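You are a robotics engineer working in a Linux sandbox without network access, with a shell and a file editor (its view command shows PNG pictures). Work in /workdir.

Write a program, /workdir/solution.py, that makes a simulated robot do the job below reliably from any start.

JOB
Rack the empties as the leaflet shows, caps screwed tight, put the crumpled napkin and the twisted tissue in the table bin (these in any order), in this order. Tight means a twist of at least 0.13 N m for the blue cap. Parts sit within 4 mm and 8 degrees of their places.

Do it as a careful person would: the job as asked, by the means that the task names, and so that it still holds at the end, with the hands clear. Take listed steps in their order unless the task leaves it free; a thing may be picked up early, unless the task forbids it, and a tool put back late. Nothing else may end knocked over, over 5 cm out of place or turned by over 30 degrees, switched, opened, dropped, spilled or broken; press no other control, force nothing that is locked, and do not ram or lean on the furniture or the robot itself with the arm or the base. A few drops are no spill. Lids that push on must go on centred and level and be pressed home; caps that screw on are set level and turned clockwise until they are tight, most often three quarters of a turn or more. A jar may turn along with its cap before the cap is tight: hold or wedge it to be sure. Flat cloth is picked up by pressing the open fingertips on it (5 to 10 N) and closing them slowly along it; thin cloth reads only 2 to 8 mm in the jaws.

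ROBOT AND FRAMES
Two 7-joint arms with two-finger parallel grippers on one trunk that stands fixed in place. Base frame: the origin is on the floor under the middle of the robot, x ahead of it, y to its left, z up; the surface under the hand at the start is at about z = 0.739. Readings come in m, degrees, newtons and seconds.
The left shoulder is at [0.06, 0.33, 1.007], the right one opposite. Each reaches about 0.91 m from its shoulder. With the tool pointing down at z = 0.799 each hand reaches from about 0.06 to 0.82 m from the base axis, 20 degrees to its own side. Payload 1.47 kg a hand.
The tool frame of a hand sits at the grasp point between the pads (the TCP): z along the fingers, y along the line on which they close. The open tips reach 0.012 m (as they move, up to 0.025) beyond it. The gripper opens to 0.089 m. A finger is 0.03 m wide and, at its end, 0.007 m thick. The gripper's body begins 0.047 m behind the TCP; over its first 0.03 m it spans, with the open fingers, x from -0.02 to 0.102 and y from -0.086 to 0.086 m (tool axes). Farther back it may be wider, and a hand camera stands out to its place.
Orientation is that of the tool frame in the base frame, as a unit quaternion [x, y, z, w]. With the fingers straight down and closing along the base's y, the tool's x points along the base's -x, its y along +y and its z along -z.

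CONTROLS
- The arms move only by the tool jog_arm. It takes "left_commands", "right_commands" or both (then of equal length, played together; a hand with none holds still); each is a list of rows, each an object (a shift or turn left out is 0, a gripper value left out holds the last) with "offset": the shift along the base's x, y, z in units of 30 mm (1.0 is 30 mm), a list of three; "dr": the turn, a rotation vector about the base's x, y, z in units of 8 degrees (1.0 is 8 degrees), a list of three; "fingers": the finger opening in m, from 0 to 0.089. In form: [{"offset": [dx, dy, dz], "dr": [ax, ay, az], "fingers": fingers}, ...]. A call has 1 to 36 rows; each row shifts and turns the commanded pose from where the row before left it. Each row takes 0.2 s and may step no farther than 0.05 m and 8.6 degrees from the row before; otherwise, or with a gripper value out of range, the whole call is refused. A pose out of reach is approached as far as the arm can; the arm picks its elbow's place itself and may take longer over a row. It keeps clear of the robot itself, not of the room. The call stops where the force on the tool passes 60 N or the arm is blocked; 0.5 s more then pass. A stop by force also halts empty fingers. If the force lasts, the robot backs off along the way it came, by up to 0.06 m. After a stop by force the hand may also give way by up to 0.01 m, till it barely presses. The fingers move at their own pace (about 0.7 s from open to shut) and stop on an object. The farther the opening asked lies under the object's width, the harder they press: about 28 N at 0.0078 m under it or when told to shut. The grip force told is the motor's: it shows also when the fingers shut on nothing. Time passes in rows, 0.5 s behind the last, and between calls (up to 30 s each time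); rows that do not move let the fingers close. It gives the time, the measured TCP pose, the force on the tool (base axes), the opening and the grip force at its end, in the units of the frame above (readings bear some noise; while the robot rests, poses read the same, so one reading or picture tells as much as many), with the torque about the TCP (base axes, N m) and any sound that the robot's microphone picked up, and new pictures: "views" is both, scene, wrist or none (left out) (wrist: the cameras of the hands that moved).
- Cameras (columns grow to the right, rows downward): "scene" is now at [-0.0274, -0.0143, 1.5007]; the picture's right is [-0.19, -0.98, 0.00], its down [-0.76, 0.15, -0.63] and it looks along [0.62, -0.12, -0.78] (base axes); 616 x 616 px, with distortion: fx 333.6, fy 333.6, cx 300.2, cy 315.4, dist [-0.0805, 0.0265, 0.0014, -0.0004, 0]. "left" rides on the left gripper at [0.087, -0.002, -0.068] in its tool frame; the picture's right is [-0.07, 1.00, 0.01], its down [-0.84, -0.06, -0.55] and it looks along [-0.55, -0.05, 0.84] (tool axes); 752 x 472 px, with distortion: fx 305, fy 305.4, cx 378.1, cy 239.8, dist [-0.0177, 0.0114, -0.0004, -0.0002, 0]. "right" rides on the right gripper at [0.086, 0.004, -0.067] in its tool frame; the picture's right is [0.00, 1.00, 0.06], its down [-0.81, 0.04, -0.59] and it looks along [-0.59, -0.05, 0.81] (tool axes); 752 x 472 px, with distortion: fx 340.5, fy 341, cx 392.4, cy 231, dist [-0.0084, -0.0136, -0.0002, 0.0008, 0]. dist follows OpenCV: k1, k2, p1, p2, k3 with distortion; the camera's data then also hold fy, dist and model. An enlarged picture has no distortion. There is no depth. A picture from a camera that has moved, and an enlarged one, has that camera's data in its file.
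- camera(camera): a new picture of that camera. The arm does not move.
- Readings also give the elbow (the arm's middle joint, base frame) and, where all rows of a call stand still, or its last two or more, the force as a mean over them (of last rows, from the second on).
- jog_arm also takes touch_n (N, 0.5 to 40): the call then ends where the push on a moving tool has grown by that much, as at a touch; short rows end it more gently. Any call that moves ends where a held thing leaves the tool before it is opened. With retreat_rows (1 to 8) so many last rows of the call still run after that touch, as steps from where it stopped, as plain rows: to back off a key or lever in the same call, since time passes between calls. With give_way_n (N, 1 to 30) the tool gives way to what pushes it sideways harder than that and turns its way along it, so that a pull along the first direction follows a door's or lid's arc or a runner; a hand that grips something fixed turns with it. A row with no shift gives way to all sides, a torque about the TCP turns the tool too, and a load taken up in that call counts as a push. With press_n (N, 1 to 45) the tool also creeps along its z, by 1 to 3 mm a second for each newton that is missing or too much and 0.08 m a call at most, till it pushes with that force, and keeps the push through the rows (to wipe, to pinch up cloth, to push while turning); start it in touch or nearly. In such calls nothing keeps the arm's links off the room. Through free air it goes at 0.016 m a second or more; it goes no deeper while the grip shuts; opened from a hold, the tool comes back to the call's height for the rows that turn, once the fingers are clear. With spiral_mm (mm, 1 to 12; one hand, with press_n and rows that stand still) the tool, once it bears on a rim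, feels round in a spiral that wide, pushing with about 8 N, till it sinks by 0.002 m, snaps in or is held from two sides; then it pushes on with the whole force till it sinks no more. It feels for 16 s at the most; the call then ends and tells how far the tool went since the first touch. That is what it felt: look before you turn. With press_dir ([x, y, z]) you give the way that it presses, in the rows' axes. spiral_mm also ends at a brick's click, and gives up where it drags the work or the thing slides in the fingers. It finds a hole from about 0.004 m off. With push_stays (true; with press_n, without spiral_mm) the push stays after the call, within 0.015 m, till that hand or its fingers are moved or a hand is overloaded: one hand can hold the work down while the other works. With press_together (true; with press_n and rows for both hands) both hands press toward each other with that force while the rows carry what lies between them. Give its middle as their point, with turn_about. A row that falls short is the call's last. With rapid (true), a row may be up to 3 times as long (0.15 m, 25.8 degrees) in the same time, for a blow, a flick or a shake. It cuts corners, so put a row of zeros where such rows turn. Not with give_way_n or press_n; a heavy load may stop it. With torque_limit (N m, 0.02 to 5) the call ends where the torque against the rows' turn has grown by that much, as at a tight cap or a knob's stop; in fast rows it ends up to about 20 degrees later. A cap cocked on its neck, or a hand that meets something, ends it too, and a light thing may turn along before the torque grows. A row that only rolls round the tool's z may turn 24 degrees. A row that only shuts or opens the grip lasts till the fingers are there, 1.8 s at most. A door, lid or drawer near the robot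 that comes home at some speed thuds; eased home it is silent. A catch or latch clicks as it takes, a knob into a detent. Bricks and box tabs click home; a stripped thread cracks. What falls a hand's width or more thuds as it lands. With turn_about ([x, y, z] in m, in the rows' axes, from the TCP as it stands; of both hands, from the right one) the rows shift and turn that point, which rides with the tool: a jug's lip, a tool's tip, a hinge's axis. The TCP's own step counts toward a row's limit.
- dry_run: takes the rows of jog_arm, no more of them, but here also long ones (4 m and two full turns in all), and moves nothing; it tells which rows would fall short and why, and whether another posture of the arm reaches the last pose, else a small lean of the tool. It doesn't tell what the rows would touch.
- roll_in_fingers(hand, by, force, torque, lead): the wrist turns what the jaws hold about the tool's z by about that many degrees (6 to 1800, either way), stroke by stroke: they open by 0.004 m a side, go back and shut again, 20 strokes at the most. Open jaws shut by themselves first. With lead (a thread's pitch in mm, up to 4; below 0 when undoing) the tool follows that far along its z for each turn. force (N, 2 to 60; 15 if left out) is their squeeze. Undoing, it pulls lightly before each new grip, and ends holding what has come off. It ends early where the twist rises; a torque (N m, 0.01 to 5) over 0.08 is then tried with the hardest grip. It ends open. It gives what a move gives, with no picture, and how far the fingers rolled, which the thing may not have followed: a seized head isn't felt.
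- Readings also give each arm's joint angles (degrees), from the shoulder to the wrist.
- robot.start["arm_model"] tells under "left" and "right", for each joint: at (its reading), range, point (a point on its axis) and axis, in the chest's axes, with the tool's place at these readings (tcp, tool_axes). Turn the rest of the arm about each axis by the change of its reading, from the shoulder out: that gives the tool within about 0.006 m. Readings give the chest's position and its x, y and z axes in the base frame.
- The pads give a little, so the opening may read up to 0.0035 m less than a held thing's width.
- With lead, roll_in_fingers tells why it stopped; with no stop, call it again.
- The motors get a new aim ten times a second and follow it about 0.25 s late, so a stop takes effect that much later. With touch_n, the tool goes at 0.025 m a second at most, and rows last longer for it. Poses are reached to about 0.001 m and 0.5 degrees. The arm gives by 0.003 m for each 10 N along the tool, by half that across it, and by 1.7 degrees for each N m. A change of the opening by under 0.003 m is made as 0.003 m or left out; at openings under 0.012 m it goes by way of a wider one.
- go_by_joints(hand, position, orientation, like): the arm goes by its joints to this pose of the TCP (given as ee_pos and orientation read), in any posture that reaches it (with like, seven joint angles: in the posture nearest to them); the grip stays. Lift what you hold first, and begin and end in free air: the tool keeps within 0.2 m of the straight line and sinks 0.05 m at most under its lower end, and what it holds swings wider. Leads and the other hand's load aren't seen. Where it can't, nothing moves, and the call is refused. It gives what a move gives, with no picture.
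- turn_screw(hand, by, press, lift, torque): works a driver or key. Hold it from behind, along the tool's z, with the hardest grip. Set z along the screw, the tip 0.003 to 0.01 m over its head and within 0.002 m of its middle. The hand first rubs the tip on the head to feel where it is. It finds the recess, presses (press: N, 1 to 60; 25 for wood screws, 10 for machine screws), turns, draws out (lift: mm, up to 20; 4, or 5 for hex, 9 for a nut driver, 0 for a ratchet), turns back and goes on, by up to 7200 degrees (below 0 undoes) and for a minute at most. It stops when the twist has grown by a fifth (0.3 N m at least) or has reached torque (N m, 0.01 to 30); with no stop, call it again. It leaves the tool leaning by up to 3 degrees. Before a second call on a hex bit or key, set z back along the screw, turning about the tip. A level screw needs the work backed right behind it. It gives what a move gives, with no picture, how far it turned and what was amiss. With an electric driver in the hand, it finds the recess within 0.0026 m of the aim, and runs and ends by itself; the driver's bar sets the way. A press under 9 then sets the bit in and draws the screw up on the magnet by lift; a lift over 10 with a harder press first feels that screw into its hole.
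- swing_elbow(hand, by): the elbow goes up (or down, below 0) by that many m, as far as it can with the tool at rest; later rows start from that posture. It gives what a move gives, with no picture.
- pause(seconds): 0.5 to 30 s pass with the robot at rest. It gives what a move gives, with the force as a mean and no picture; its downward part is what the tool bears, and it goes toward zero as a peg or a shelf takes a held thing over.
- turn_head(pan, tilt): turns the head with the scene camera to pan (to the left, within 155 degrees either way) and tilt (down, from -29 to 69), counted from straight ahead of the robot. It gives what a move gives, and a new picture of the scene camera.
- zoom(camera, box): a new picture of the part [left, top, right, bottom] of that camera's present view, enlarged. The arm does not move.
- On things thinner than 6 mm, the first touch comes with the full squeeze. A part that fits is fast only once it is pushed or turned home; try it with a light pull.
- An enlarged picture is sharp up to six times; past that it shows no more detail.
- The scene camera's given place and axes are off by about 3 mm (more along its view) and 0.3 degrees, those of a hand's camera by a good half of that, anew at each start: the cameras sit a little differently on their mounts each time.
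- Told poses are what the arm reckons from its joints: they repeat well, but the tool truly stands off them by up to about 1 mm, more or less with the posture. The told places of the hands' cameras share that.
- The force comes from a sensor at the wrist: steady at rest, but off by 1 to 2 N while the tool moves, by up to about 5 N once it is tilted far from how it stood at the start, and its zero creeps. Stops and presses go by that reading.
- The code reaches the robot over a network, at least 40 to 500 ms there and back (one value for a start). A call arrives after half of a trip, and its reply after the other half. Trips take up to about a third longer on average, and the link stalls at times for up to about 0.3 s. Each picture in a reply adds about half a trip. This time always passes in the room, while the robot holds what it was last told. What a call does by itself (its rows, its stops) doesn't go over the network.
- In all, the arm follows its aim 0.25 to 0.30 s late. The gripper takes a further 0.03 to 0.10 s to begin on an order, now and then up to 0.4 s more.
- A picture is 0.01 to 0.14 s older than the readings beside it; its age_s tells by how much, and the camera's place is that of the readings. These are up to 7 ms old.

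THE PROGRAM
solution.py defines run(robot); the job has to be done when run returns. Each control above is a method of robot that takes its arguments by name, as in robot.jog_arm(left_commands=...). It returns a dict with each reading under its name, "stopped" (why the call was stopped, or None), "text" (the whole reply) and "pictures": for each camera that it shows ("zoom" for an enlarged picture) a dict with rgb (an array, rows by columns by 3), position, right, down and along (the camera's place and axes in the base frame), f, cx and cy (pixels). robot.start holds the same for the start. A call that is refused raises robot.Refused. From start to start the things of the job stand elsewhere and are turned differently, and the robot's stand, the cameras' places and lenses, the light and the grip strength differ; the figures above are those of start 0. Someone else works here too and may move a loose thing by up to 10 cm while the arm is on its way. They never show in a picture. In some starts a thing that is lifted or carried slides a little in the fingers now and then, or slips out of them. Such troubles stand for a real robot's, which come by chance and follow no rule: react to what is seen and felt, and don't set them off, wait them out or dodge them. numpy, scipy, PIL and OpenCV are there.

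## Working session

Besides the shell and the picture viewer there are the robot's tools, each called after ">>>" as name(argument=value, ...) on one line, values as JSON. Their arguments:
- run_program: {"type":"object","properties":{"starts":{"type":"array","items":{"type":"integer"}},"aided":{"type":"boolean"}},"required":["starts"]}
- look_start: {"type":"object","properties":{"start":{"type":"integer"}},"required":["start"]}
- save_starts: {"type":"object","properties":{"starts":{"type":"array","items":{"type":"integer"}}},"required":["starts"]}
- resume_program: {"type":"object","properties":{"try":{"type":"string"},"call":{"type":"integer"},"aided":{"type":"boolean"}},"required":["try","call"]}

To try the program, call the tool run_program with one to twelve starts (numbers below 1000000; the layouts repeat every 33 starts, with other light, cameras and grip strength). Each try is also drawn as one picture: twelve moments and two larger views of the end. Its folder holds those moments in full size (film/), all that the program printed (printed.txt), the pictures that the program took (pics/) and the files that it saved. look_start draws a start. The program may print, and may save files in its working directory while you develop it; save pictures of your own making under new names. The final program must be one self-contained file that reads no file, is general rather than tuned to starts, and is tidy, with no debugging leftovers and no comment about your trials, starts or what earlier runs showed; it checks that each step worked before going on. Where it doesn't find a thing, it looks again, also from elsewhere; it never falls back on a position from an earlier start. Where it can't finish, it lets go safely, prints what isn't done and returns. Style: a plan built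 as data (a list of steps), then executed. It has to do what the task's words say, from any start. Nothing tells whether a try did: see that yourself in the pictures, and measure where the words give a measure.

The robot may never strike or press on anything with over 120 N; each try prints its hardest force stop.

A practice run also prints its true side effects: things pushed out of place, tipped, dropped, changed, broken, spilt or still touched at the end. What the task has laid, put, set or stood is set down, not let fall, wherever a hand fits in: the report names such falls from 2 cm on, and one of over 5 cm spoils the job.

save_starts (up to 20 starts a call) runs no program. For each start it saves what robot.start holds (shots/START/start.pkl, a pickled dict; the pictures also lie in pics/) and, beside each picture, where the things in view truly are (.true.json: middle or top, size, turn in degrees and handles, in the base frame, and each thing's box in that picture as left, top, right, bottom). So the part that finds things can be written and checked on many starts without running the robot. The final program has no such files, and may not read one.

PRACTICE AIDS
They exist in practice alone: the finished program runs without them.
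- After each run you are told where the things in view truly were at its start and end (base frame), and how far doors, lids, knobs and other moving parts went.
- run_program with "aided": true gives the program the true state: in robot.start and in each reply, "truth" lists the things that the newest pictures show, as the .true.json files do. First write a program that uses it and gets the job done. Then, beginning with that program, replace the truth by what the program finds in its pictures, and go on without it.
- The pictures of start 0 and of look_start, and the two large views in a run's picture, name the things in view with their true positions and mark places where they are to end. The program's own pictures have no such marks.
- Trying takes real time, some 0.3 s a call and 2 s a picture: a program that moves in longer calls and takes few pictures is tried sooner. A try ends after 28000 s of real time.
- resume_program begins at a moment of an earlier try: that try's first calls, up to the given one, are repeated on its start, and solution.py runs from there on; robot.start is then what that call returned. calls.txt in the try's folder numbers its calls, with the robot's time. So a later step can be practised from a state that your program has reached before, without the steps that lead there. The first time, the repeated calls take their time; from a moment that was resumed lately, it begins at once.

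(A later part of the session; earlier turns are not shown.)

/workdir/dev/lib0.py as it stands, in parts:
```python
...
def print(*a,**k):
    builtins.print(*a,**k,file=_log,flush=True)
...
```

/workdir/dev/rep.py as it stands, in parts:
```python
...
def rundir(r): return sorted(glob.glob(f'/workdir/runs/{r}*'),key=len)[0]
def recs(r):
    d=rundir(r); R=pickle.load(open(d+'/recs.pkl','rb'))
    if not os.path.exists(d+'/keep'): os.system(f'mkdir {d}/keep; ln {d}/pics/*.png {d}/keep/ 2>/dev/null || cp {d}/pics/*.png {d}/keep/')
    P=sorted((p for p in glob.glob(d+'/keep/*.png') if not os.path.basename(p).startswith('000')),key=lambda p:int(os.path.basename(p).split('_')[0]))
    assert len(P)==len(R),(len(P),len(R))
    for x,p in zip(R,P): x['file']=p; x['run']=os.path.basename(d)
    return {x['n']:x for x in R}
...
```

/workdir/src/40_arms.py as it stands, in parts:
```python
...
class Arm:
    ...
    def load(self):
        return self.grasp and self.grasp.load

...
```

```bash
cd /workdir && cat dev/hooks.py dev/wrap.py dev/build dev/rep.py; wc -l runs/019_start34/log.txt runs/019_start34/moves.txt
```

```text
import numpy as np, pickle, time, builtins, traceback, copy, os
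from scipy.spatial.transform import Rotation
NAMES={'bottle':'drained bottle','can':'drained can','glass':'used tumbler','cup':'paper cup','cap':'blue cap','bin':'table bin','paper':('crumpled napkin','twisted tissue'),'caddy':'clearing caddy'}
def mm(v): return '['+' '.join(f'{x*1000:.1f}' for x in v)+']'
def ps(p): return '('+' '.join(f'{x:.3f}' for x in p[:3])+''.join(f' {x:.0f}' for x in p[3:])+')'
def install(G):
    f=open('log.txt','w'); fc=open('moves.txt','w'); st={'n':0,'truth':[],'last':{}, 'job':None,'pics':0,'t0':time.time()}; recs=[]
    def log(*a):
        for o in (f,fc): builtins.print(f'[{st["n"]}]',*a,file=o,flush=True)
    def pr(*a): builtins.print(*a); log('>>',*a)
    G['print']=pr
    def truth(name,p):
        c=[t for t in st['truth'] if t['name'] in NAMES[name] and 'centre' in t]
        return min(c,key=lambda t:np.linalg.norm(np.array(t['centre'])-p),default=None)
    def err(th):
        if th is None: return 'None'
        t=truth(th.kind.name,th.middle)
        if not t: return 'at'+ps(th.middle)
        return 'err'+mm(th.middle-t['centre'])+(f' tilt {t.get("tilt")}/{np.degrees(np.arccos(np.clip(th.axis[2],-1,1))):.1f}' if t.get('tilt') is not None else '')
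    def cerr(c):
        t=truth('caddy',c.place)
        return ('err'+mm(c.point([0,0,.02])-t['centre'])+f' yaw {G["wrap"](c.yaw-90-t["yaw"]):.1f} s {c.scale:.3f}/{max(t["size"])/.27:.3f}') if t else ps(c.place)+f' {c.yaw:.1f} {c.scale:.3f}'
    def after(owner,name,fn):
        orig=owner[name] if isinstance(owner,dict) else getattr(owner,name)
        def w(*a,**k):
            r=orig(*a,**k); fn(r,*a,**k); return r
        owner.__setitem__(name,w) if isinstance(owner,dict) else setattr(owner,name,w)
    def call(r,link,control,**k):
        st['n']+=1
        if r.get('truth') and r.get('pictures'):
            st['truth']=r['truth']
            for t in r['truth']:
                if 'centre' not in t: continue
                c=np.array(t['centre']); seen=st.setdefault('seen',{}).setdefault(t['name'],[]); d=min((np.linalg.norm(c-o) for o in seen),default=0)
                if d>.008 and st['job'].world.done and not any(a.grasp and np.linalg.norm(a.pose[:3]-c)<.13 and t['name'] in NAMES[a.load.kind.name] for a in st['job'].arms.values()): log('  !!NEW',t['name'],ps(c),t.get('tilt'),f'{d*1000:.0f}')
                if d>.001 or not seen: seen.append(c)
        if control in('camera','zoom'):
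            st['pics']+=1; builtins.print(f'[{st["n"]}]',control,k,file=fc,flush=True)
            pic=dict(next(iter(r['pictures'].values()))); pic.pop('rgb'); j=st['job']
            w=j.world; T=lambda t:t and (t.kind.name,t.foot.copy(),t.axis.copy(),t.scale.copy()); F=lambda c:c and (c.place.copy(),c.yaw,c.scale)
            recs.append(dict(n=st['n'],cam=k['camera'],zoom=control=='zoom',pic=pic,truth=r.get('truth'),readings={a:b for a,b in link.readings.items() if a.startswith(('left','right'))},
              camera=copy.deepcopy(j.cameras[k['camera']].__dict__),table=w.table and copy.deepcopy((w.table.centre,w.table.yaw,w.table.half)),caddy=F(w.caddy),leaflet=F(w.leaflet),bin=T(w.bin),loose=[T(t) for t in w.loose],done=[G['PLAN'].index(s) for s in w.done],loads={h:T(a.load) for h,a in j.arms.items()}))
            return
        h=k.get('hand') or ('left' if 'left_commands' in k else 'right'); a=st['job'].arms[h]
        rows=k.get(h+'_commands',[]); opt={x:(np.round(y,4).tolist()) for x,y in k.items() if x in('touch_n','press_n','torque_limit','spiral_mm')}
        extra=[l for l in r['text'].split('\n') if not l.startswith(('left_','right_','clock','chest','head')) and 'joints allow' not in l and l!=r['stopped'] and control!='swing_elbow']
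        builtins.print(f'[{st["n"]}] {r["clock"]}',h[0],control if control!='jog_arm' else f'{len(rows)}r',opt or '',ps(a.pose),'F',r[h+'_ft_force'],'T',r[h+'_torque'],'w',r[h+'_grip_width'],r[h+'_finger_force'],'q',np.round(r[h+'_joint angles']).astype(int).tolist(),(r['stopped'] or '')[:90],' | '.join(extra)[:300],file=fc,flush=True)
        if st['job'].world.table: st['wall']=min(st.get('wall',1),float(st['job'].world.table.distance(a.read('elbow'))))
        if extra: builtins.print(f'[{st["n"]}] TEXT',' | '.join(extra)[:200],file=f,flush=True)
    after(G['Link'],'call',call)
    def tag(what):
        if recs: recs[-1].setdefault('tags',[]).append(what)
    def fn(r,views,thing,spread):
        if len(views)==1: log('  near','neck' if thing.kind is G['NECK'] else thing.kind.name,f'q={r[1]:.2f}',err(r[0]),'moved',mm((r[0].middle-thing.middle)[:2]))
    after(G,'find_near',fn)
    after(G,'find_close',lambda r,view,thing,spread:tag(('spot',thing.kind.name,thing.middle.copy(),spread)) if thing in st['job'].world.loose+[st['job'].world.bin] else None)
    def fl(r,view,load,place,axes):
        b=G['carried'](r,place,axes); log('  load',load.kind.name,f'q={G["edge_share"]([view],b,.0005)[0]:.2f}',err(b),'dfoot',mm(r.foot-load.foot)); tag(('load',))
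    after(G,'find_load',fl)
    after(G,'follow_caddy',lambda r,views,c,*a:(log('  caddy',f'q={r[1]:.2f}',cerr(r[0])),tag(('caddy',))))
    after(G,'search',lambda r,v,w,name:log('  search',name,r and ps(r.middle),'lying' if r and r.toppled else '',f'{G["match"](v,r):.2f}' if r and name!='paper' else '') if w.done or r is None else None)
    J=G['Job']
    def sv(r,j,*a,**k):
        st['truth']=[t for x in recs[-8:] for t in (x['truth'] or [])]
        es=[(np.linalg.norm((t.middle-truth(t.kind.name,t.middle)['centre'])[:2]),t.kind.name) for t in j.world.loose+[j.world.bin] if t and truth(t.kind.name,t.middle)]
        log('  survey',k or '','missing',dict(j.world.missing()),' '.join(f'{n[:3]}{e*1000:.0f}' for e,n in es)); tag(('survey',))
    after(J,'survey',sv)
    def lvl():
        z=[t['foot_top_z'][0] for x in recs[:9] for t in (x['truth'] or []) if t['name'] in('blue cap','drained can','used tumbler','paper cup') and 'foot_top_z' in t]
        return np.mean(z) if z else 0
    after(J,'touch_table',lambda r,j:log('  level',f'{j.world.level:.4f} true {lvl():.4f}'))
    after(J,'true_up_cameras',lambda r,j:log('  trued',cerr(j.world.caddy),*(n+mm(c.mount) for n,c in j.cameras.items())))
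    after(G,'next_transfer',lambda r,*a:log('  transfer',r and f'{r.side} {r.thing.kind.name} tilt {r.grasp.tilt} pick{ps(r.pick)} -> {type(r.landing).__name__}{ps(r.landing.foot)}'))
    def sits(r,j,step,view):
        log('  sits',bool(r),'model',err(j.world.racked(step))); tag(('sits',G['PLAN'].index(step)))
    after(J,'sits',sits)
    A=G['Arm']
    after(A,'feel_down',lambda r,a,p,force,step:log(f'  down short {r*1000:.1f}') if step<0.002 or abs(r)>0.0015 else None)
    after(A,'twist',lambda r,a,c,ang,press,tq:log(f'  twist {r[0]:.0f}/{ang:.0f} press {press:.0f} stop {r[1]} z {a.pose[2]:.4f} F',a.read('ft_force'),'Tz',a.read('torque')[2]))
    after(A,'grip',lambda r,a,w:log(f'  grip {w*1000:.1f} -> {a.opening*1000:.1f} {a.read("finger_force")}N') if a.way_out and not a.grasp and w<a.way_out[0]-0.004 else None)
    init=J.__init__
    def ji(s,robot): init(s,robot); st['job']=s
    J.__init__=ji
    orig=G['run']
    def run(robot):
        try: orig(robot)
        except Exception: log(traceback.format_exc()); raise
        finally:
            log('END elbow-wall',round(st.get('wall',1),3),'pics',st['pics'],'real',round(time.time()-st['t0']),'cpu',round(time.process_time()),'clock',st['job'].link.readings.get('clock')); pickle.dump(recs,open('recs.pkl','wb'))
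    return run


# ===== practice logging (not part of the final program) =====
import sys as _sys
_sys.path.insert(0, '/workdir/dev')
import hooks as _hooks
run = _hooks.install(globals())
#!/bin/bash
# dev/build [final]
cd /workdir; cat src/*.py > solution.py; [ "$1" = final ] || cat dev/wrap.py >> solution.py
python3 -m pyflakes solution.py 2>/dev/null; python3 -m py_compile solution.py && wc -l solution.py; rm -rf __pycache__
from vis import *
import pickle,glob,os
from dataclasses import replace
from hooks import NAMES,mm,ps
def rundir(r): return sorted(glob.glob(f'/workdir/runs/{r}*'),key=len)[0]
def recs(r):
    d=rundir(r); R=pickle.load(open(d+'/recs.pkl','rb'))
    if not os.path.exists(d+'/keep'): os.system(f'mkdir {d}/keep; ln {d}/pics/*.png {d}/keep/ 2>/dev/null || cp {d}/pics/*.png {d}/keep/')
    P=sorted((p for p in glob.glob(d+'/keep/*.png') if not os.path.basename(p).startswith('000')),key=lambda p:int(os.path.basename(p).split('_')[0]))
    assert len(P)==len(R),(len(P),len(R))
    for x,p in zip(R,P): x['file']=p; x['run']=os.path.basename(d)
    return {x['n']:x for x in R}
T=lambda t:t and S.Thing(S.KINDS[t[0]],*t[1:])
def arms_of(x):
    link=type('L',(),{})(); link.readings=x['readings']
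    return {h:S.Arm(link,h) for h in S.SIDES}
def view(x,cam=None):
    p=dict(x['pic']); p['rgb']=cv2.imread(x['file'])[:,:,::-1]
    return S.View(cam or S.Camera(**x['camera']),p,[q for a in arms_of(x).values() for q in a.parts(x['cam'])])
def world(x):
    return S.World(S.Table(*x['table']),x['caddy'] and S.Caddy(*x['caddy']),x['leaflet'] and S.Leaflet(*x['leaflet']),T(x['bin']),[T(t) for t in x['loose']],[S.PLAN[i] for i in x['done']])
def true_thing(x,name,near,s=None):
    c=[t for t in x['truth'] or [] if t['name'] in NAMES[name] and 'centre' in t]
    t=min(c,key=lambda t:np.linalg.norm(np.array(t['centre'])-near),default=None)
    if not t or np.linalg.norm(np.array(t['centre'])-near)>.04: return None
    th=S.Thing(S.KINDS[name],np.zeros(3),S.UP,np.full(2,s or x['caddy'][2])); th.foot=np.array(t['centre'])-th.middle; th.t=t
    return th
def show(items,out='/workdir/out/a.png',cols=2,width=752):
    ims=[]
    for lab,im in items:
        im=cv2.resize(im,(width,int(im.shape[0]*width/im.shape[1])),interpolation=cv2.INTER_AREA if im.shape[1]>width else cv2.INTER_LINEAR); cv2.putText(im,str(lab),(3,14),0,.5,(0,255,255)); ims.append(im)
    H=max(i.shape[0] for i in ims); ims=[np.pad(i,((0,H-i.shape[0]),(0,0),(0,0))) for i in ims]; ims+=[ims[0]*0]*(-len(ims)%cols)
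    cv2.imwrite(out,np.vstack([np.hstack(ims[i:i+cols]) for i in range(0,len(ims),cols)]))
def crop(v,bodies,size=480,gam=.7,pad=25,dots=True):
    px=np.clip(np.vstack([v.project(b.skin()) for b in bodies]),0,v.size); c=(px.min(0)+px.max(0))/2; h=(px.max(0)-px.min(0)).max()/2+pad; k=size/2/h
    im=(255*(np.clip(np.exp(v.log)-6,0,255)/255)**gam).astype(np.uint8)[:,:,::-1].copy()
    im=cv2.warpAffine(im,np.array([[k,0,size/2-k*c[0]],[0,k,size/2-k*c[1]]]),(size,size),flags=cv2.INTER_CUBIC)
    for b,col in zip(bodies,((0,255,0),(255,0,255),(0,255,255))):
        if not dots: break
        if getattr(b,'kind',None) and not b.kind.rings: cv2.polylines(im,[cv2.convexHull(((v.project(b.skin())-c)*k+size/2).astype(np.int32))],True,col,1); continue
        p,n,sh,_=v.trace(b,0)
        for q in p[sh]: cv2.circle(im,tuple(np.round((q-c)*k+size/2).astype(int).tolist()),1,col,-1)
    return im
if __name__=='__main__':
    R=recs(sys.argv[1]); items=[]
    for n in sys.argv[2:]:
        x=R[int(n)]; v=view(x); w=world(x); a=arms_of(x)
        items.append((n,draw(v,w.bodies()+[S.carried(T(l),*a[h].frame) for h,l in x['loads'].items() if l])))
    show(items,cols=2 if len(items)<5 else 3,width=752 if len(items)<5 else 600)
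  145 runs/019_start34/log.txt
  595 runs/019_start34/moves.txt
  740 total
```

```bash
cd /workdir && cat runs/019_start34/log.txt | cut -c1-170
```

```text
[18]   caddy q=0.98 (0.607 -0.155 0.729) -30.9 0.971
[18]   survey  missing {} cup3 can1 bot2 bot2 pap7 pap1 cap3 cap1 gla2 gla2
[23]   down short 13.1
[24]   level 0.7296 true 0.7300
[45]   trued (0.606 -0.156 0.730) -30.9 0.970 scene[0.7 -1.3 -0.2 4.3 -3.3 1.6] left[0.4 -0.7 -3.3 -0.3 0.0 0.5] right[1.0 1.7 -0.2 0.6 -1.4 0.9]
[53]   caddy q=0.98 (0.606 -0.156 0.730) -30.9 0.970
[53]   survey  missing {} cup1 can0 bot1 bot0 pap7 pap2 cap1 cap0 gla1 gla1
[53] >> Done: get bearings
[53] >> Done: free the hemmed in
[53]   transfer right bottle tilt 0.0 pick(0.591 -0.487 0.908 -20 0) -> Stand(0.689 -0.103 0.736)
[56]   near bottle q=0.75 err[0.2 -0.2 0.4] tilt 0/0.0 moved [-0.1 -0.3]
[59]   near bottle q=0.73 err[0.7 -0.5 0.4] tilt 0/0.0 moved [0.5 -0.2]
[60]   grip 20.9 -> 24.5 12.3N
[62]   load bottle q=0.67 err[0.1 -0.7 -0.4] tilt 0/0.9 dfoot [-1.8 1.6 0.0]
[66]   load bottle q=0.60 err[-0.6 -0.1 -3.3] tilt 1/1.1 dfoot [0.3 -1.6 11.4]
[66]   caddy q=0.78 err[-0.1 -0.2 0.4] yaw 0.1 s 0.970/0.970
[71]   load bottle q=0.65 err[0.3 0.7 -2.7] tilt 0/0.6 dfoot [0.2 0.6 -0.3]
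[71]   caddy q=0.81 err[-0.1 -0.5 0.4] yaw 0.1 s 0.970/0.970
[76]   down short 0.9
[79]   !!NEW drained bottle (0.688 -0.104 0.819) 0 52
[79]   near bottle q=0.65 err[0.1 -0.4 0.2] tilt 0/0.0 moved [-0.2 -1.5]
[79]   sits True model err[0.3 1.1 0.2] tilt 0/0.0
[79] >> Done: rack bottle (back left)
[79]   transfer right bottle tilt -65.0 pick(0.454 -0.458 0.765 -134 25) -> Stand(0.407 -0.089 0.730)
[83]   near bottle q=0.51 err[0.4 -1.4 -0.2] tilt 92/92.0 moved [-0.1 -0.2]
[85]   near bottle q=0.49 err[-0.2 -1.1 -0.2] tilt 92/92.0 moved [-0.6 0.3]
[86]   grip 48.4 -> 50.8 6.9N
[88]   load bottle q=0.32 err[-0.9 -1.0 0.7] tilt 92/89.6 dfoot [-0.3 -0.1 0.7]
[95]   load bottle q=0.28 err[-0.4 -0.2 -0.7] tilt 2/0.2 dfoot [-0.0 -0.2 0.3]
[97]   down short 4.0
[99]   transfer right bottle tilt 0.0 pick(0.407 -0.089 0.908 30 0) -> Stand(0.643 -0.178 0.736)
[102]   !!NEW drained bottle (0.409 -0.088 0.813) 0 51
[102]   near bottle q=0.75 err[1.0 0.5 0.4] tilt 0/0.0 moved [3.5 1.8]
[105]   near bottle q=0.72 err[1.4 0.7 0.4] tilt 0/0.0 moved [0.4 0.1]
[106]   grip 20.9 -> 24.5 13.7N
[108]   load bottle q=0.68 err[-0.1 0.3 0.2] tilt 1/0.8 dfoot [-2.9 1.0 0.1]
[112]   load bottle q=0.62 err[0.1 0.8 -0.5] tilt 1/0.5 dfoot [0.2 -0.1 -0.0]
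[112]   caddy q=0.80 err[-0.2 -0.5 0.4] yaw 0.1 s 0.970/0.970
[116]   down short 4.3
[119]   !!NEW drained bottle (0.644 -0.179 0.819) 0 61
[119]   near bottle q=0.66 err[0.6 0.1 0.2] tilt 0/0.0 moved [1.3 -1.0]
[119]   sits True model err[-0.7 1.1 0.2] tilt 0/0.0
[119] >> Done: rack bottle (back middle)
[119]   transfer right cap tilt 0.0 pick(0.449 -0.325 0.758 10 0) -> Neck(0.688 -0.103 0.891)
[124]   near cap q=0.78 err[0.4 0.9 0.2] tilt 0/0.0 moved [0.0 1.0]
[127]   near cap q=0.80 err[0.6 0.5 0.2] tilt 0/0.0 moved [0.2 -0.4]
[128]   grip 19.6 -> 31.7 28.0N
[130]   load cap q=0.76 err[0.3 -0.2 -0.0] tilt 0/0.3 dfoot [0.2 0.2 -0.1]
[135]   load cap q=0.76 err[-0.2 0.0 0.0] tilt 1/0.4 dfoot [-0.1 -0.4 0.4]
[135]   near neck q=0.82 err[-0.6 0.2 0.2] tilt 0/0.0 moved [-0.8 -0.8]
[138]   down short 9.5
[139]   twist 140/140 press 6 stop False z 0.9232 F [ 0.7 -0.6  5.8] Tz 0.01
[140]   twist 140/140 press 6 stop False z 0.9221 F [ 1.1 -0.8  5.3] Tz -0.01
[150]   grip 19.6 -> 31.7 27.8N
[151]   twist 140/140 press 20 stop False z 0.9206 F [-0.4 -2.3 18.5] Tz 0.01
[152]   twist 140/140 press 20 stop False z 0.9196 F [ 0.6 -0.4 19.4] Tz 0.0
[165]   grip 19.6 -> 31.7 28.4N
[166]   twist 96/140 press 20 stop True z 0.9184 F [-0.7 -1.   0.7] Tz 0.0
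[167]   twist 13/140 press 20 stop True z 0.9186 F [-0.2 -1.2  0.6] Tz -0.02
[170]   !!NEW blue cap (0.690 -0.103 0.898) 0 39
[170]   near cap q=0.84 err[0.2 0.6 -0.2] tilt 0/0.0 moved [2.0 0.6]
[170]   sits True model err[-1.8 0.0 -0.2] tilt 0/0.0
[170] >> Done: screw on cap (back left)
[170]   transfer right cap tilt 24.0 pick(0.517 0.088 0.762 -50 24) -> Neck(0.643 -0.178 0.891)
[176]   near cap q=0.79 err[0.0 0.8 0.2] tilt 0/0.0 moved [-0.9 0.7]
[178]   near cap q=0.84 err[0.4 -0.2 0.2] tilt 0/0.0 moved [0.4 -1.0]
[179]   grip 19.6 -> 31.3 28.5N
[181]   load cap q=0.80 err[0.4 -0.5 0.5] tilt 0/0.4 dfoot [0.9 -0.1 -0.5]
[185]   load cap q=0.76 err[0.1 0.5 1.1] tilt 1/0.7 dfoot [0.4 -0.1 -1.4]
[185]   near neck q=0.36 err[1.5 -1.6 0.2] tilt 0/0.0 moved [2.2 -2.8]
[185] >> screw on cap (back middle): the bottle is not where it was
[186]   load cap q=0.78 err[-0.0 0.3 2.9] tilt 1/1.0 dfoot [0.3 -0.2 -0.7]
[192]   load cap q=0.79 err[1.4 0.1 3.0] tilt 0/0.3 dfoot [0.6 0.5 0.5]
[194]   down short 6.7
[201]   !!NEW blue cap (0.438 -0.044 0.737) 0 47
[208]   caddy q=0.97 (0.606 -0.155 0.730) -30.9 0.970
[208]   survey {'thorough': False} missing {} cup1 can0 pap7 pap2 gla1 gla1 cap1
[208]   transfer right cap tilt 0.0 pick(0.439 -0.044 0.758 40 0) -> Neck(0.644 -0.178 0.891)
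[212]   near cap q=0.79 err[0.1 1.1 0.2] tilt 0/0.0 moved [-0.9 1.1]
[216]   near cap q=0.79 err[0.2 0.9 0.2] tilt 0/0.0 moved [0.1 -0.3]
[217]   grip 19.6 -> 31.7 28.0N
[219]   load cap q=0.76 err[0.8 0.1 0.2] tilt 0/0.3 dfoot [0.1 0.1 -0.4]
[223]   load cap q=0.75 err[0.2 0.5 0.0] tilt 0/0.1 dfoot [0.0 -0.1 1.1]
[223]   near neck q=0.81 err[-0.5 -0.0 0.2] tilt 0/0.0 moved [-0.4 -1.1]
[227]   down short 9.2
[228]   twist 140/140 press 6 stop False z 0.9228 F [-0.4 -0.7  6.6] Tz 0.0
[229]   twist 140/140 press 6 stop False z 0.9216 F [ 0.3 -1.6  6.7] Tz 0.0
[241]   grip 19.6 -> 31.7 28.0N
[242]   twist 140/140 press 20 stop False z 0.9200 F [-3.7 -1.8 18.7] Tz 0.01
[243]   twist 140/140 press 20 stop False z 0.9188 F [-0.3  0.1 19.6] Tz -0.01
[254]   grip 19.6 -> 31.7 28.0N
[255]   twist 92/140 press 20 stop True z 0.9181 F [-0.8 -1.2  0.7] Tz -0.01
[256]   twist 8/140 press 20 stop True z 0.9182 F [-0.8 -0.7  1.3] Tz 0.0
[259]   !!NEW blue cap (0.645 -0.178 0.898) 0 39
[259]   near cap q=0.84 err[0.5 0.3 -0.2] tilt 0/0.0 moved [1.6 0.2]
[259]   sits True model err[-1.1 0.1 -0.2] tilt 0/0.0
[259] >> Done: screw on cap (back middle)
[259]   transfer left can tilt 32.0 pick(0.812 0.202 0.855 -10 32) -> Stand(0.599 -0.253 0.736)
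[264]   near can q=0.80 err[0.3 -0.3 -0.0] tilt 0/0.0 moved [0.5 -0.3]
[267]   near can q=0.85 err[-0.6 -0.5 -0.0] tilt 0/0.0 moved [-0.8 -0.2]
[268] TEXT heard: crack
[268]   grip 45.1 -> 45.4 16.4N
[269] >> rack can (back right): stopped in row 2 (left hand): the held thing left the tool; the commanded pose is now the measured one
[284]   caddy q=0.97 (0.607 -0.156 0.730) -30.9 0.970
[284]   search can (0.819 0.198 0.795)  0.68
[284]   survey {'thorough': False} missing {} cup1 pap8 pap2 gla2 gla1 can3
[284]   transfer left can tilt 32.0 pick(0.812 0.199 0.855 -10 32) -> Stand(0.599 -0.253 0.736)
[288]   near can q=0.64 err[0.5 -3.2 -0.0] tilt 0/0.0 moved [0.3 -0.2]
[291]   near can q=0.65 err[0.7 2.3 -0.0] tilt 0/0.0 moved [0.2 5.5]
[291] >> rack can (back right): the can has moved
[321]   caddy q=0.98 (0.607 -0.155 0.730) -30.9 0.970
[321]   survey {'thorough': True} missing {} cup1 pap7 pap2 gla1 gla1 can1
[321]   transfer left can tilt 32.0 pick(0.813 0.203 0.855 -10 32) -> Stand(0.599 -0.253 0.736)
[325]   near can q=0.59 err[0.4 -3.7 -0.0] tilt 0/0.0 moved [-0.2 -5.0]
[328]   near can q=0.66 err[-0.2 2.3 -0.0] tilt 0/0.0 moved [-0.6 5.9]
[328] >> rack can (back right): the can has moved
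[340]   caddy q=0.97 (0.607 -0.155 0.730) -30.9 0.970
[340]   survey {'thorough': False} missing {} cup1 pap7 pap2 gla1 gla1 can3
[340]   transfer left can tilt 32.0 pick(0.812 0.199 0.855 -10 32) -> Stand(0.599 -0.253 0.736)
[344]   near can q=0.63 err[0.3 -3.1 -0.0] tilt 0/0.0 moved [0.7 0.0]
[346]   near can q=0.65 err[0.7 2.2 -0.0] tilt 0/0.0 moved [0.4 5.3]
[347]   grip 45.0 -> 44.6 0.3N
[347] >> rack can (back right): the fingers missed the can
[378]   caddy q=0.98 (0.607 -0.155 0.730) -30.9 0.970
[378]   survey {'thorough': True} missing {} cup2 pap7 pap3 gla1 gla1 can1
[378]   transfer left can tilt 32.0 pick(0.813 0.203 0.855 -10 32) -> Stand(0.599 -0.253 0.736)
[382]   near can q=0.56 err[0.4 -3.5 -0.0] tilt 0/0.0 moved [-0.3 -4.5]
[385]   near can q=0.64 err[0.5 2.1 -0.0] tilt 0/0.0 moved [0.1 5.7]
[386]   grip 45.0 -> 44.6 0.1N
[386] >> rack can (back right): the fingers missed the can
[399]   caddy q=0.97 (0.607 -0.155 0.730) -30.9 0.970
[399]   survey {'thorough': False} missing {} cup1 pap7 pap2 gla1 gla1 can1
[399]   transfer left can tilt 32.0 pick(0.813 0.202 0.855 -10 32) -> Stand(0.599 -0.253 0.736)
[403]   near can q=0.62 err[0.2 0.8 -0.0] tilt 0/0.0 moved [-0.2 1.2]
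[407]   near can q=0.61 err[0.5 1.8 -0.0] tilt 0/0.0 moved [0.4 1.0]
[408]   grip 45.0 -> 44.6 0.1N
[408] >> rack can (back right): the fingers missed the can
[440]   caddy q=0.98 (0.607 -0.156 0.730) -30.9 0.970
[440]   survey {'thorough': True} missing {} cup2 pap7 pap3 gla1 gla1 can2
[440]   transfer left can tilt 32.0 pick(0.813 0.204 0.855 -10 32) -> Stand(0.599 -0.253 0.736)
[444]   near can q=0.58 err[0.4 -3.4 -0.0] tilt 0/0.0 moved [-0.5 -4.9]
[447]   near can q=0.62 err[0.8 2.5 -0.0] tilt 0/0.0 moved [0.5 6.0]
[447] >> rack can (back right): the can has moved
[451] >> Not done: rack can (back right); rack glass (front left); rack glass (front middle); rack cup (front right); throw away paper; throw away paper; look it over
[451] END elbow-wall 0.275 pics 150 real 688 cpu 64 clock 732.7
```

```bash
cd /workdir && for r in runs/018* runs/019*; do echo $r; grep -B1 " grip " $r/log.txt | grep -A1 -E "near (can|cup|glass|bottle)" | grep -v "^--" | paste - - | awk '{print $3, $(NF-3), $(NF-1), $NF}' | tr '\n' ';'; echo; grep -h "TEXT" $r/log.txt | sed 's/^\[[0-9]*\] //' | sort | uniq -c | cut -c1-200; done
```

```text
runs/018_start0

runs/018_start35

runs/018_start9

runs/019_start34
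bottle 20.9 24.5 12.3N;bottle 48.4 50.8 6.9N;bottle 20.9 24.5 13.7N;can 45.0 44.6 0.3N;can 45.0 44.6 0.1N;can 45.0 44.6 0.1N;
      1 TEXT heard: crack
runs/019_start35
bottle 21.6 25.3 10.3N;bottle 49.8 52.5 6.4N;bottle 21.6 25.6 9.8N;can 46.5 51.2 12.5N;glass 54.8 56.8 18.3N;glass 54.8 56.8 18.2N;cup 50.8 53.6 6.4N;
      1 TEXT heard: thud
runs/019_start36
bottle 23.2 27.3 14.5N;bottle 53.3 56.2 9.6N;bottle 23.2 27.3 14.7N;can 49.7 55.0 15.9N;can 49.7 55.0 18.5N;glass 58.4 60.8 18.6N;glass 58.4 61.2 16.6N;cup 54.5 55.8 2.4N;
      2 TEXT left hand out of reach, approached as far as the arm can: row 1 (row 1: joint 1 at its end (1 is at the shoulder); short by 0.023 m and 0.0 degrees)
      1 TEXT left hand out of reach, approached as far as the arm can: row 4 (row 4: joint 1 at its end (1 is at the shoulder); short by 0.01 m and 0.0 degrees)
runs/019_start37
bottle 21.6 26.1 13.1N;bottle 50.0 53.4 9.9N;bottle 21.6 26.5 13.3N;can 46.6 51.9 16.4N;glass 55.0 56.9 18.9N;glass 55.1 56.6 18.4N;glass 55.0 57.3 19.0N;cup 51.0 51.9 2.9N;
runs/019_start38
bottle 22.8 26.9 10.6N;bottle 52.4 55.2 7.8N;bottle 22.8 26.9 12.0N;
runs/019_start39
bottle 20.4 25.2 11.7N;bottle 20.4 25.2 11.1N;bottle 47.4 51.3 8.4N;bottle 20.4 25.2 10.8N;can 44.1 49.6 13.5N;glass 52.3 53.6 18.3N;glass 52.3 53.9 18.5N;cup 48.2 49.9 3.1N;
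```

```bash
cd /workdir && grep -n "Done: rack cup" runs/019_start35/log.txt; sed -n '/Done: rack cup/,$p' runs/019_start35/log.txt | cut -c1-170; n=$(grep -n "Done: rack cup" runs/019_start35/moves.txt | cut -d: -f1); sed -n "$n,+45p" runs/019_start35/moves.txt | cut -c1-260
```

```text
134:[330] >> Done: rack cup (front right)
[330] >> Done: rack cup (front right)
[330]   transfer left paper tilt 0.0 pick(0.415 0.173 0.771 61 0) -> Drop(0.578 0.196 0.743)
[338]   grip 12.0 -> 15.2 10.1N
[343]   near bin q=0.64 err[1.9 0.5 -1.5] tilt 0/0.0 moved [-0.6 -1.7]
[347] >> Done: throw away paper
[347]   transfer right paper tilt 0.0 pick(0.381 0.289 0.771 144 0) -> Drop(0.578 0.194 0.743)
[357]   !!NEW twisted tissue (0.412 0.233 1.224) None 349
[357]   !!NEW table bin (0.416 0.256 1.282) 40 503
[360]   grip 12.0 -> 16.3 14.5N
[367]   near bin q=0.10 err[150.4 -68.2 -474.5] tilt 40/0.0 moved [-12.4 -6.7]
[367] >> throw away paper: the bin is not where it was
[372]   down short 4.9
[380]   !!NEW crumpled napkin (0.447 0.077 0.758) None 222
[387]   caddy q=0.73 (0.600 -0.079 0.743) -21.1 1.000
[387]   search bin None  
[387]   survey {'thorough': False} missing {} pap28
[387] >> throw away paper: not all things are to be seen
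[390]   !!NEW twisted tissue (0.335 0.311 1.031) None 220
[390]   !!NEW table bin (0.345 0.335 1.088) 29 220
[393]   !!NEW twisted tissue (0.555 0.328 1.031) None 174
[393]   !!NEW table bin (0.561 0.352 1.088) 29 217
[397]   !!NEW twisted tissue (0.369 0.062 1.028) None 251
[397]   !!NEW table bin (0.389 0.076 1.085) 29 263
[398] TEXT heard: thud
[399]   !!NEW crumpled napkin (0.470 0.075 0.754) None 23
[399]   !!NEW twisted tissue (0.487 0.003 0.766) None 181
[399]   !!NEW table bin (0.477 0.030 0.822) 15 192
[418]   caddy q=0.81 (0.600 -0.079 0.743) -21.0 1.000
[418]   search bin None  
[418]   search paper None  
[418]   survey {'thorough': True} missing {'paper': 1} 
[418] >> throw away paper: not all things are to be seen
[426]   caddy q=0.72 (0.600 -0.079 0.743) -21.1 1.000
[426]   search bin None  
[426]   search paper (0.479 -0.009 0.758)  
[426]   survey {'thorough': False} missing {} pap14
[426] >> throw away paper: not all things are to be seen
[454]   caddy q=0.79 (0.600 -0.079 0.743) -21.1 1.000
[454]   search bin (0.479 0.035 0.810)  0.35
[454]   search paper (0.483 0.108 0.758)  
[454]   survey {'thorough': True} missing {} pap35
[454]   transfer None
[454] >> throw away paper: no hand can bring it to its place
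[462]   caddy q=0.86 (0.600 -0.079 0.743) -21.1 1.000
[462]   search bin (0.482 0.028 0.811)  0.35
[462]   search paper None  
[462]   survey {'thorough': False} missing {'paper': 1} 
[462] >> throw away paper: not all things are to be seen
[491]   caddy q=0.93 (0.600 -0.079 0.743) -21.1 1.000
[491]   search bin (0.479 0.025 0.811)  0.40
[491]   search paper (0.484 0.108 0.758)  
[491]   survey {'thorough': True} missing {} pap36
[491]   transfer None
[491] >> throw away paper: no hand can bring it to its place
[491] >> Not done: throw away paper; look it over
[491] END elbow-wall 0.33 pics 145 real 914 cpu 81 clock 903.8
[330] >> Done: rack cup (front right)
[330]   transfer left paper tilt 0.0 pick(0.415 0.173 0.771 61 0) -> Drop(0.578 0.196 0.743)
[331] 649.8 r 4r  (0.531 -0.149 0.993 30 14) F [0.8, 0.0, -0.2] T [0.01, 0.11, 0.02] w 0.0688 0.0 q [17, -4, 4, 122, 4, 49, -12]  
[332] 653.2 r 13r  (0.410 -0.342 1.300 -2 46) F [0.3, 0.4, 0.1] T [-0.05, 0.02, -0.05] w 0.0688 0.1 q [1, -48, -1, 121, -2, 62, 2]  
[333] 654.4 l 1r  (0.404 0.259 1.299 -11 40) F [-1.2, -1.2, -0.5] T [0.15, -0.2, 0.15] w 0.06 0.0 q [17, -44, -2, 115, -4, 68, 4]  
[334] 657.7 l 12r  (0.414 0.172 0.993 61 0) F [-0.3, 0.2, 0.0] T [-0.02, -0.05, 0.01] w 0.06 0.0 q [-3, -18, 24, 130, 8, 67, 78]  
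[335] 659.7 l 6r  (0.415 0.174 0.836 61 0) F [-0.1, 0.1, 0.4] T [-0.01, -0.01, 0.0] w 0.06 0.0 q [-4, -3, 27, 144, 2, 39, 83]  
[336] camera {'camera': 'left'}
[337] 663.8 l 14r {'touch_n': 4.0} (0.415 0.172 0.770 61 0) F [-0.3, 0.5, 0.1] T [-0.07, -0.05, 0.0] w 0.06 0.1 q [-2, 9, 25, 146, -8, 27, 91]  
[338] 665.3 l 1r  (0.416 0.172 0.771 61 0) F [-0.6, 0.3, 3.1] T [-0.07, -0.03, 0.01] w 0.0152 10.1 q [-2, 9, 25, 146, -8, 27, 91]  
[338]   grip 12.0 -> 15.2 10.1N
[339] 666.7 l 3r  (0.415 0.172 0.835 61 0) F [-0.2, 0.2, 0.2] T [-0.01, -0.04, 0.0] w 0.0144 8.0 q [-3, -3, 27, 144, 2, 38, 84]  
[340] 669.1 l 6r  (0.415 0.172 0.992 61 0) F [-0.1, 0.3, -0.2] T [-0.04, -0.04, 0.0] w 0.0144 8.0 q [-2, -18, 23, 130, 8, 67, 78]  
[341] 672.1 l 11r  (0.564 0.201 0.993 -15 -0) F [0.0, 0.1, 0.2] T [0.01, -0.02, 0.0] w 0.0144 7.7 q [-2, 9, 18, 102, -3, 70, 2]  
[342] 673.5 l 3r  (0.579 0.195 0.933 -20 0) F [-0.4, 0.0, 0.1] T [0.01, -0.06, 0.0] w 0.0144 8.3 q [-2, 15, 18, 105, -5, 61, -2]  
[343] camera {'camera': 'left'}
[343]   near bin q=0.64 err[1.9 0.5 -1.5] tilt 0/0.0 moved [-0.6 -1.7]
[344] 679.0 l 21r {'touch_n': 4.0} (0.579 0.198 0.832 -20 0) F [0.2, 0.4, -0.3] T [-0.06, 0.02, 0.0] w 0.0144 8.0 q [-1, 23, 16, 112, -8, 47, 0]  
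[345] 684.9 l 1r  (0.578 0.198 0.832 -20 -0) F [-0.8, -0.3, 0.3] T [0.09, 0.06, 0.04] w 0.0285 0.0 q [-1, 23, 16, 112, -9, 47, 0]  
[346] 686.0 l 1r  (0.578 0.198 0.832 -20 -0) F [-0.9, -0.6, 0.3] T [0.12, 0.04, 0.04] w 0.0285 0.0 q [-1, 23, 16, 112, -9, 47, 0]  
[347] 687.5 l 4r  (0.578 0.198 0.932 -20 0) F [-0.2, 0.3, -3.1] T [-0.02, -0.06, 0.0] w 0.0285 0.0 q [-2, 14, 17, 105, -5, 61, -2]  
[347] >> Done: throw away paper
[347]   transfer right paper tilt 0.0 pick(0.381 0.289 0.771 144 0) -> Drop(0.578 0.194 0.743)
[348] 691.6 l 3r  (0.578 0.198 0.993 -20 0) F [-0.5, 0.3, -3.2] T [-0.02, -0.08, 0.0] w 0.0285 0.1 q [-2, 12, 18, 98, -4, 70, -3]  
[349] 694.8 l 12r  (0.404 0.261 1.300 -12 41) F [-0.9, -1.2, -3.5] T [0.18, -0.09, 0.14] w 0.0285 0.0 q [-5, -45, 7, 115, 13, 70, -10]  
[350] 695.9 l swing_elbow  (0.404 0.260 1.300 -12 41) F [-1.0, -1.4, -3.4] T [0.2, -0.08, 0.16] w 0.0285 0.0 q [-5, -45, 7, 115, 13, 70, -10]  
[351] 699.5 r 11r  (0.372 -0.070 1.146 71 45) F [0.4, 0.4, -0.2] T [0.0, 0.04, 0.02] w 0.0688 0.0 q [50, -42, -17, 140, 21, 46, -48]  
[352] 700.7 r swing_elbow  (0.373 -0.070 1.146 71 46) F [0.5, 0.3, 0.0] T [-0.02, 0.07, 0.04] w 0.0688 0.1 q [42, -40, -11, 139, 28, 48, -53]  
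[353] 703.8 r 11r  (0.338 0.203 0.994 144 46) F [1.1, 0.0, 0.4] T [-0.01, 0.09, 0.06] w 0.0688 0.1 q [61, 29, -19, 84, 54, 85, -114]  
[354] 706.1 r 7r  (0.380 0.290 0.835 144 20) F [0.6, -0.2, -0.6] T [0.06, 0.09, 0.02] w 0.0688 0.1 q [68, 57, -22, 58, 41, 72, -103]  
[355] 707.5 r 3r  (0.382 0.289 0.836 144 0) F [0.3, -0.2, 0.3] T [0.02, 0.02, 0.0] w 0.0688 0.1 q [77, 60, -30, 52, 27, 73, -92]  
[356] 708.5 r 1r  (0.381 0.289 0.837 144 0) F [0.4, 0.1, -0.1] T [0.0, 0.05, 0.01] w 0.0688 0.0 q [77, 60, -30, 53, 27, 73, -92]  
[357]   !!NEW twisted tissue (0.412 0.233 1.224) None 349
[357]   !!NEW table bin (0.416 0.256 1.282) 40 503
[357] camera {'camera': 'right'}
[358] 710.0 r 1r  (0.382 0.289 0.835 144 0) F [0.4, 0.2, -0.1] T [-0.02, 0.05, 0.01] w 0.0688 0.1 q [77, 60, -30, 52, 27, 73, -92]  
[359] 713.4 r 13r {'touch_n': 4.0} (0.380 0.289 0.769 144 -0) F [0.5, 0.1, -0.1] T [-0.01, 0.05, 0.01] w 0.0688 0.1 q [78, 64, -30, 56, 30, 66, -93]  
[360] 714.9 r 1r  (0.380 0.289 0.771 144 -0) F [0.4, -0.2, 2.4] T [-0.03, 0.05, 0.02] w 0.0163 14.5 q [78, 64, -30, 56, 30, 66, -93]  
[360]   grip 12.0 -> 16.3 14.5N
[361] 716.4 r 3r  (0.380 0.289 0.835 144 -0) F [0.5, 0.2, 0.0] T [-0.02, 0.06, 0.0] w 0.0157 12.3 q [77, 60, -30, 53, 27, 73, -92]  
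[362] 720.0 r 4r  (0.335 0.203 0.834 144 15) F [0.7, 0.3, 0.0] T [-0.03, 0.1, 0.03] w 0.0152 12.2 q [81, 36, -29, 94, 38, 59, -109]  
[363] 721.3 r swing_elbow  (0.336 0.203 0.834 144 15) F [0.4, 0.1, 0.0] T [0.0, 0.06, 0.02] w 0.0152 12.1 q [74, 34, -20, 94, 32, 56, -105]  
[364] 723.9 r 9r  (0.425 0.040 0.993 144 15) F [0.6, -0.1, 0.1] T [0.03, 0.09, 0.01] w 0.0152 12.8 q [63, 13, -27, 98, 20, 76, -114]  
[365] 727.9 r 15r  (0.576 0.192 0.952 40 15) F [0.4, 0.1, -0.4] T [0.0, 0.03, 0.01] w 0.0152 11.6 q [66, 52, -40, 56, 32, 66, -7]  
[366] 729.3 r swing_elbow  (0.575 0.192 0.952 40 15) F [0.5, 0.0, -0.2] T [0.02, 0.05, 0.02] w 0.0152 12.1 q [56, 47, -19, 58, 14, 63, 0]  
[367] camera {'camera': 'right'}
```

```bash
cd /workdir/dev && cat > /tmp/a.py <<'E'
import sys; sys.path.insert(0,'/workdir/dev')
from rep import *
for r in ('018_start0','019_start34','019_start35','019_start36','019_start37','019_start38','019_start39'):
    R=pickle.load(open(rundir(r)+'/recs.pkl','rb'))
    t=[t for x in R for t in x['truth'] or [] if t['name']=='table bin'][0]
    bs=[x['bin'][3] for x in R if x['bin']]
    u=[bs[0]]+[b for a,b in zip(bs,bs[1:]) if (a!=b).any()]
    print(r,t,[np.round(b*[.13,.14],4).tolist() for b in u])
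E
python3 /tmp/a.py; cd ..; for r in 36 37 39; do sed -n '/Done: rack cup/,$p' runs/019_start$r/moves.txt | grep -A4 "near bin" | cut -c1-170; grep level runs/019_start$r/log.txt; done
```

```text
018_start0 {'name': 'table bin', 'top': [0.687, 0.074, 0.745], 'size': [0.09, 0.09], 'yaw': 106.0} [[0.1285, 0.1443], [0.1284, 0.1444], [0.1288, 0.1442], [0.1287, 0.1444], [0.1288, 0.1447], [0.1286, 0.1444], [0.1288, 0.1445], [0.1316, 0.1456], [0.1306, 0.1463], [0.1287, 0.148], [0.1277, 0.1511]]
019_start34 {'name': 'table bin', 'top': [0.64, 0.123, 0.736], 'size': [0.087, 0.087], 'yaw': -85.0} [[0.1278, 0.1444], [0.1278, 0.1452], [0.1281, 0.1454], [0.1278, 0.1451], [0.1293, 0.1457], [0.1282, 0.1452], [0.1295, 0.1459], [0.1279, 0.1453], [0.1285, 0.1456]]
019_start35 {'name': 'table bin', 'top': [0.576, 0.194, 0.749], 'size': [0.085, 0.085], 'yaw': 17.0} [[0.13, 0.141], [0.1292, 0.1405], [0.1333, 0.1362], [0.1366, 0.1396]]
019_start36 {'name': 'table bin', 'top': [0.684, 0.301, 0.752], 'size': [0.085, 0.085], 'yaw': -161.0} [[0.1343, 0.1404], [0.1349, 0.1402], [0.1349, 0.1402], [0.1371, 0.1418], [0.1355, 0.1407]]
019_start37 {'name': 'table bin', 'centre': [0.74, 0.066, 0.805], 'size': [0.135, 0.135, 0.13], 'yaw': -125.0, 'tilt': 0, 'foot_top_z': [0.74, 0.87]} [[0.1314, 0.1353], [0.1312, 0.1359], [0.1292, 0.1381], [0.1292, 0.1379]]
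019_start38 {'name': 'table bin', 'centre': [0.834, 0.138, 0.806], 'size': [0.148, 0.148, 0.14], 'yaw': -3.0, 'tilt': 0, 'foot_top_z': [0.736, 0.876]} [[0.1412, 0.1477], [0.1387, 0.1504], [0.1389, 0.1504], [0.1388, 0.1502], [0.1388, 0.1504], [0.1379, 0.1503], [0.1384, 0.1502], [0.1381, 0.1504]]
019_start39 {'name': 'table bin', 'top': [0.679, 0.351, 0.741], 'size': [0.086, 0.086], 'yaw': 175.0} [[0.1232, 0.1425], [0.1205, 0.1451], [0.1204, 0.1451]]
[406]   near bin q=0.69 err[1.2 0.9 -1.9] tilt 0/0.0 moved [-0.8 0.5]
[407] 897.9 l 21r {'touch_n': 4.0} (0.685 0.301 0.849 0 -0) F [0.0, -0.1, 0.1] T [0.03, 0.0, 0.01] w 0.0148 12.5 q [17, 39, -19, 84, 14, 60, -5]  
[408] 899.4 l 1r  (0.685 0.301 0.850 0 -0) F [0.1, 0.1, 0.1] T [0.01, 0.0, 0.02] w 0.048 0.1 q [17, 39, -19, 84, 14, 60, -5]  
[409] 901.2 l 4r  (0.685 0.301 0.951 0 -0) F [0.2, 0.0, -0.4] T [0.03, 0.01, 0.02] w 0.048 0.1 q [16, 34, -20, 75, 11, 73, -3]  
[409] >> Done: throw away paper
--
[421]   near bin q=0.66 err[1.1 1.0 -1.9] tilt 0/0.0 moved [-0.2 0.0]
[422] 931.2 l 20r {'touch_n': 4.0} (0.685 0.301 0.840 -0 -0) F [0.1, -0.1, 0.1] T [0.03, 0.0, 0.02] w 0.014 6.4 q [18, 39, -20, 85, 14, 58, -6]  
[423] 932.5 l 1r  (0.685 0.301 0.840 -0 -0) F [0.0, -0.1, 0.1] T [0.02, -0.01, 0.02] w 0.0402 0.1 q [18, 39, -20, 85, 14, 58, -6]  
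[424] 934.3 l 4r  (0.686 0.301 0.939 0 -0) F [0.0, 0.0, -0.5] T [0.03, -0.01, 0.02] w 0.0402 0.1 q [17, 34, -20, 76, 12, 72, -4]  
[424] >> Done: throw away paper
[24]   level 0.7443 true 0.7460
[368]   near bin q=0.67 err[1.2 0.6 -0.7] tilt 0/0.0 moved [-0.7 -0.2]
[369] 745.3 l 20r {'touch_n': 4.0} (0.738 0.069 0.849 -20 15) F [-0.2, 1.1, 0.1] T [-0.15, -0.04, -0.04] w 0.0152 11.7 q [173, -58, -132, 69, -49, 56, 24]  
[370] 746.8 l 1r  (0.738 0.069 0.849 -20 15) F [-0.2, 1.2, 0.3] T [-0.17, -0.03, -0.05] w 0.048 0.1 q [173, -58, -132, 69, -49, 56, 23]  
[371] 749.3 l 4r  (0.739 0.068 0.949 -20 15) F [-0.3, 1.1, -0.1] T [-0.16, -0.05, -0.05] w 0.048 0.1 q [175, -53, -129, 60, -44, 68, 19]  
[371] >> Done: throw away paper
--
[393]   near bin q=0.68 err[1.1 0.6 -0.7] tilt 0/0.0 moved [-0.1 0.0]
[394] 797.9 l 20r {'touch_n': 4.0} (0.738 0.068 0.849 -20 15) F [-0.4, 0.9, 0.2] T [-0.12, -0.05, -0.03] w 0.0137 7.6 q [173, -58, -132, 68, -48, 57, 23]  
[395] 799.5 l 1r  (0.738 0.068 0.849 -20 15) F [-0.3, 1.0, 0.2] T [-0.14, -0.04, -0.04] w 0.0398 0.0 q [173, -58, -132, 68, -48, 57, 23]  
[396] 801.3 l 4r  (0.738 0.067 0.949 -20 15) F [-0.4, 1.2, 0.9] T [-0.18, -0.03, -0.06] w 0.0398 0.0 q [175, -54, -128, 60, -46, 68, 20]  
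[396] >> Done: throw away paper
[24]   level 0.7399 true 0.7400
[395]   near bin q=0.72 err[1.0 0.2 -0.7] tilt 0/0.0 moved [0.0 -1.1]
[396] 704.5 l 21r {'touch_n': 4.0} (0.679 0.352 0.815 0 -0) F [0.6, 0.7, 0.4] T [-0.09, 0.08, 0.0] w 0.0159 11.1 q [3, 39, -6, 88, 5, 54, -4]  
[397] 705.7 l 1r  (0.679 0.352 0.815 0 -0) F [0.7, 0.5, 0.2] T [-0.06, 0.09, 0.0] w 0.0481 0.0 q [3, 39, -6, 88, 5, 54, -4]  
[398] 707.2 l 4r  (0.679 0.353 0.915 0 -0) F [0.6, 0.9, -0.7] T [-0.13, 0.09, 0.0] w 0.0481 0.0 q [3, 32, -6, 82, 4, 67, -4]  
[398] >> Done: throw away paper
--
[410]   near bin q=0.69 err[1.3 0.3 -0.7] tilt 0/0.0 moved [0.2 0.1]
[411] 732.6 l 20r {'touch_n': 4.0} (0.680 0.351 0.816 -0 -0) F [0.7, 0.6, 0.7] T [-0.09, 0.09, 0.0] w 0.0148 8.3 q [4, 39, -7, 88, 5, 54, -5]  
[412] 733.7 l 1r  (0.679 0.351 0.815 0 0) F [0.8, 0.7, 0.3] T [-0.1, 0.11, 0.0] w 0.038 0.0 q [4, 38, -7, 89, 5, 53, -5]  
[413] 735.2 l 4r  (0.680 0.352 0.915 -0 0) F [0.7, 0.9, -0.4] T [-0.13, 0.1, 0.0] w 0.038 0.1 q [3, 32, -7, 82, 5, 66, -5]  
[413] >> Done: throw away paper
[23]   level 0.7351 true 0.7360
```

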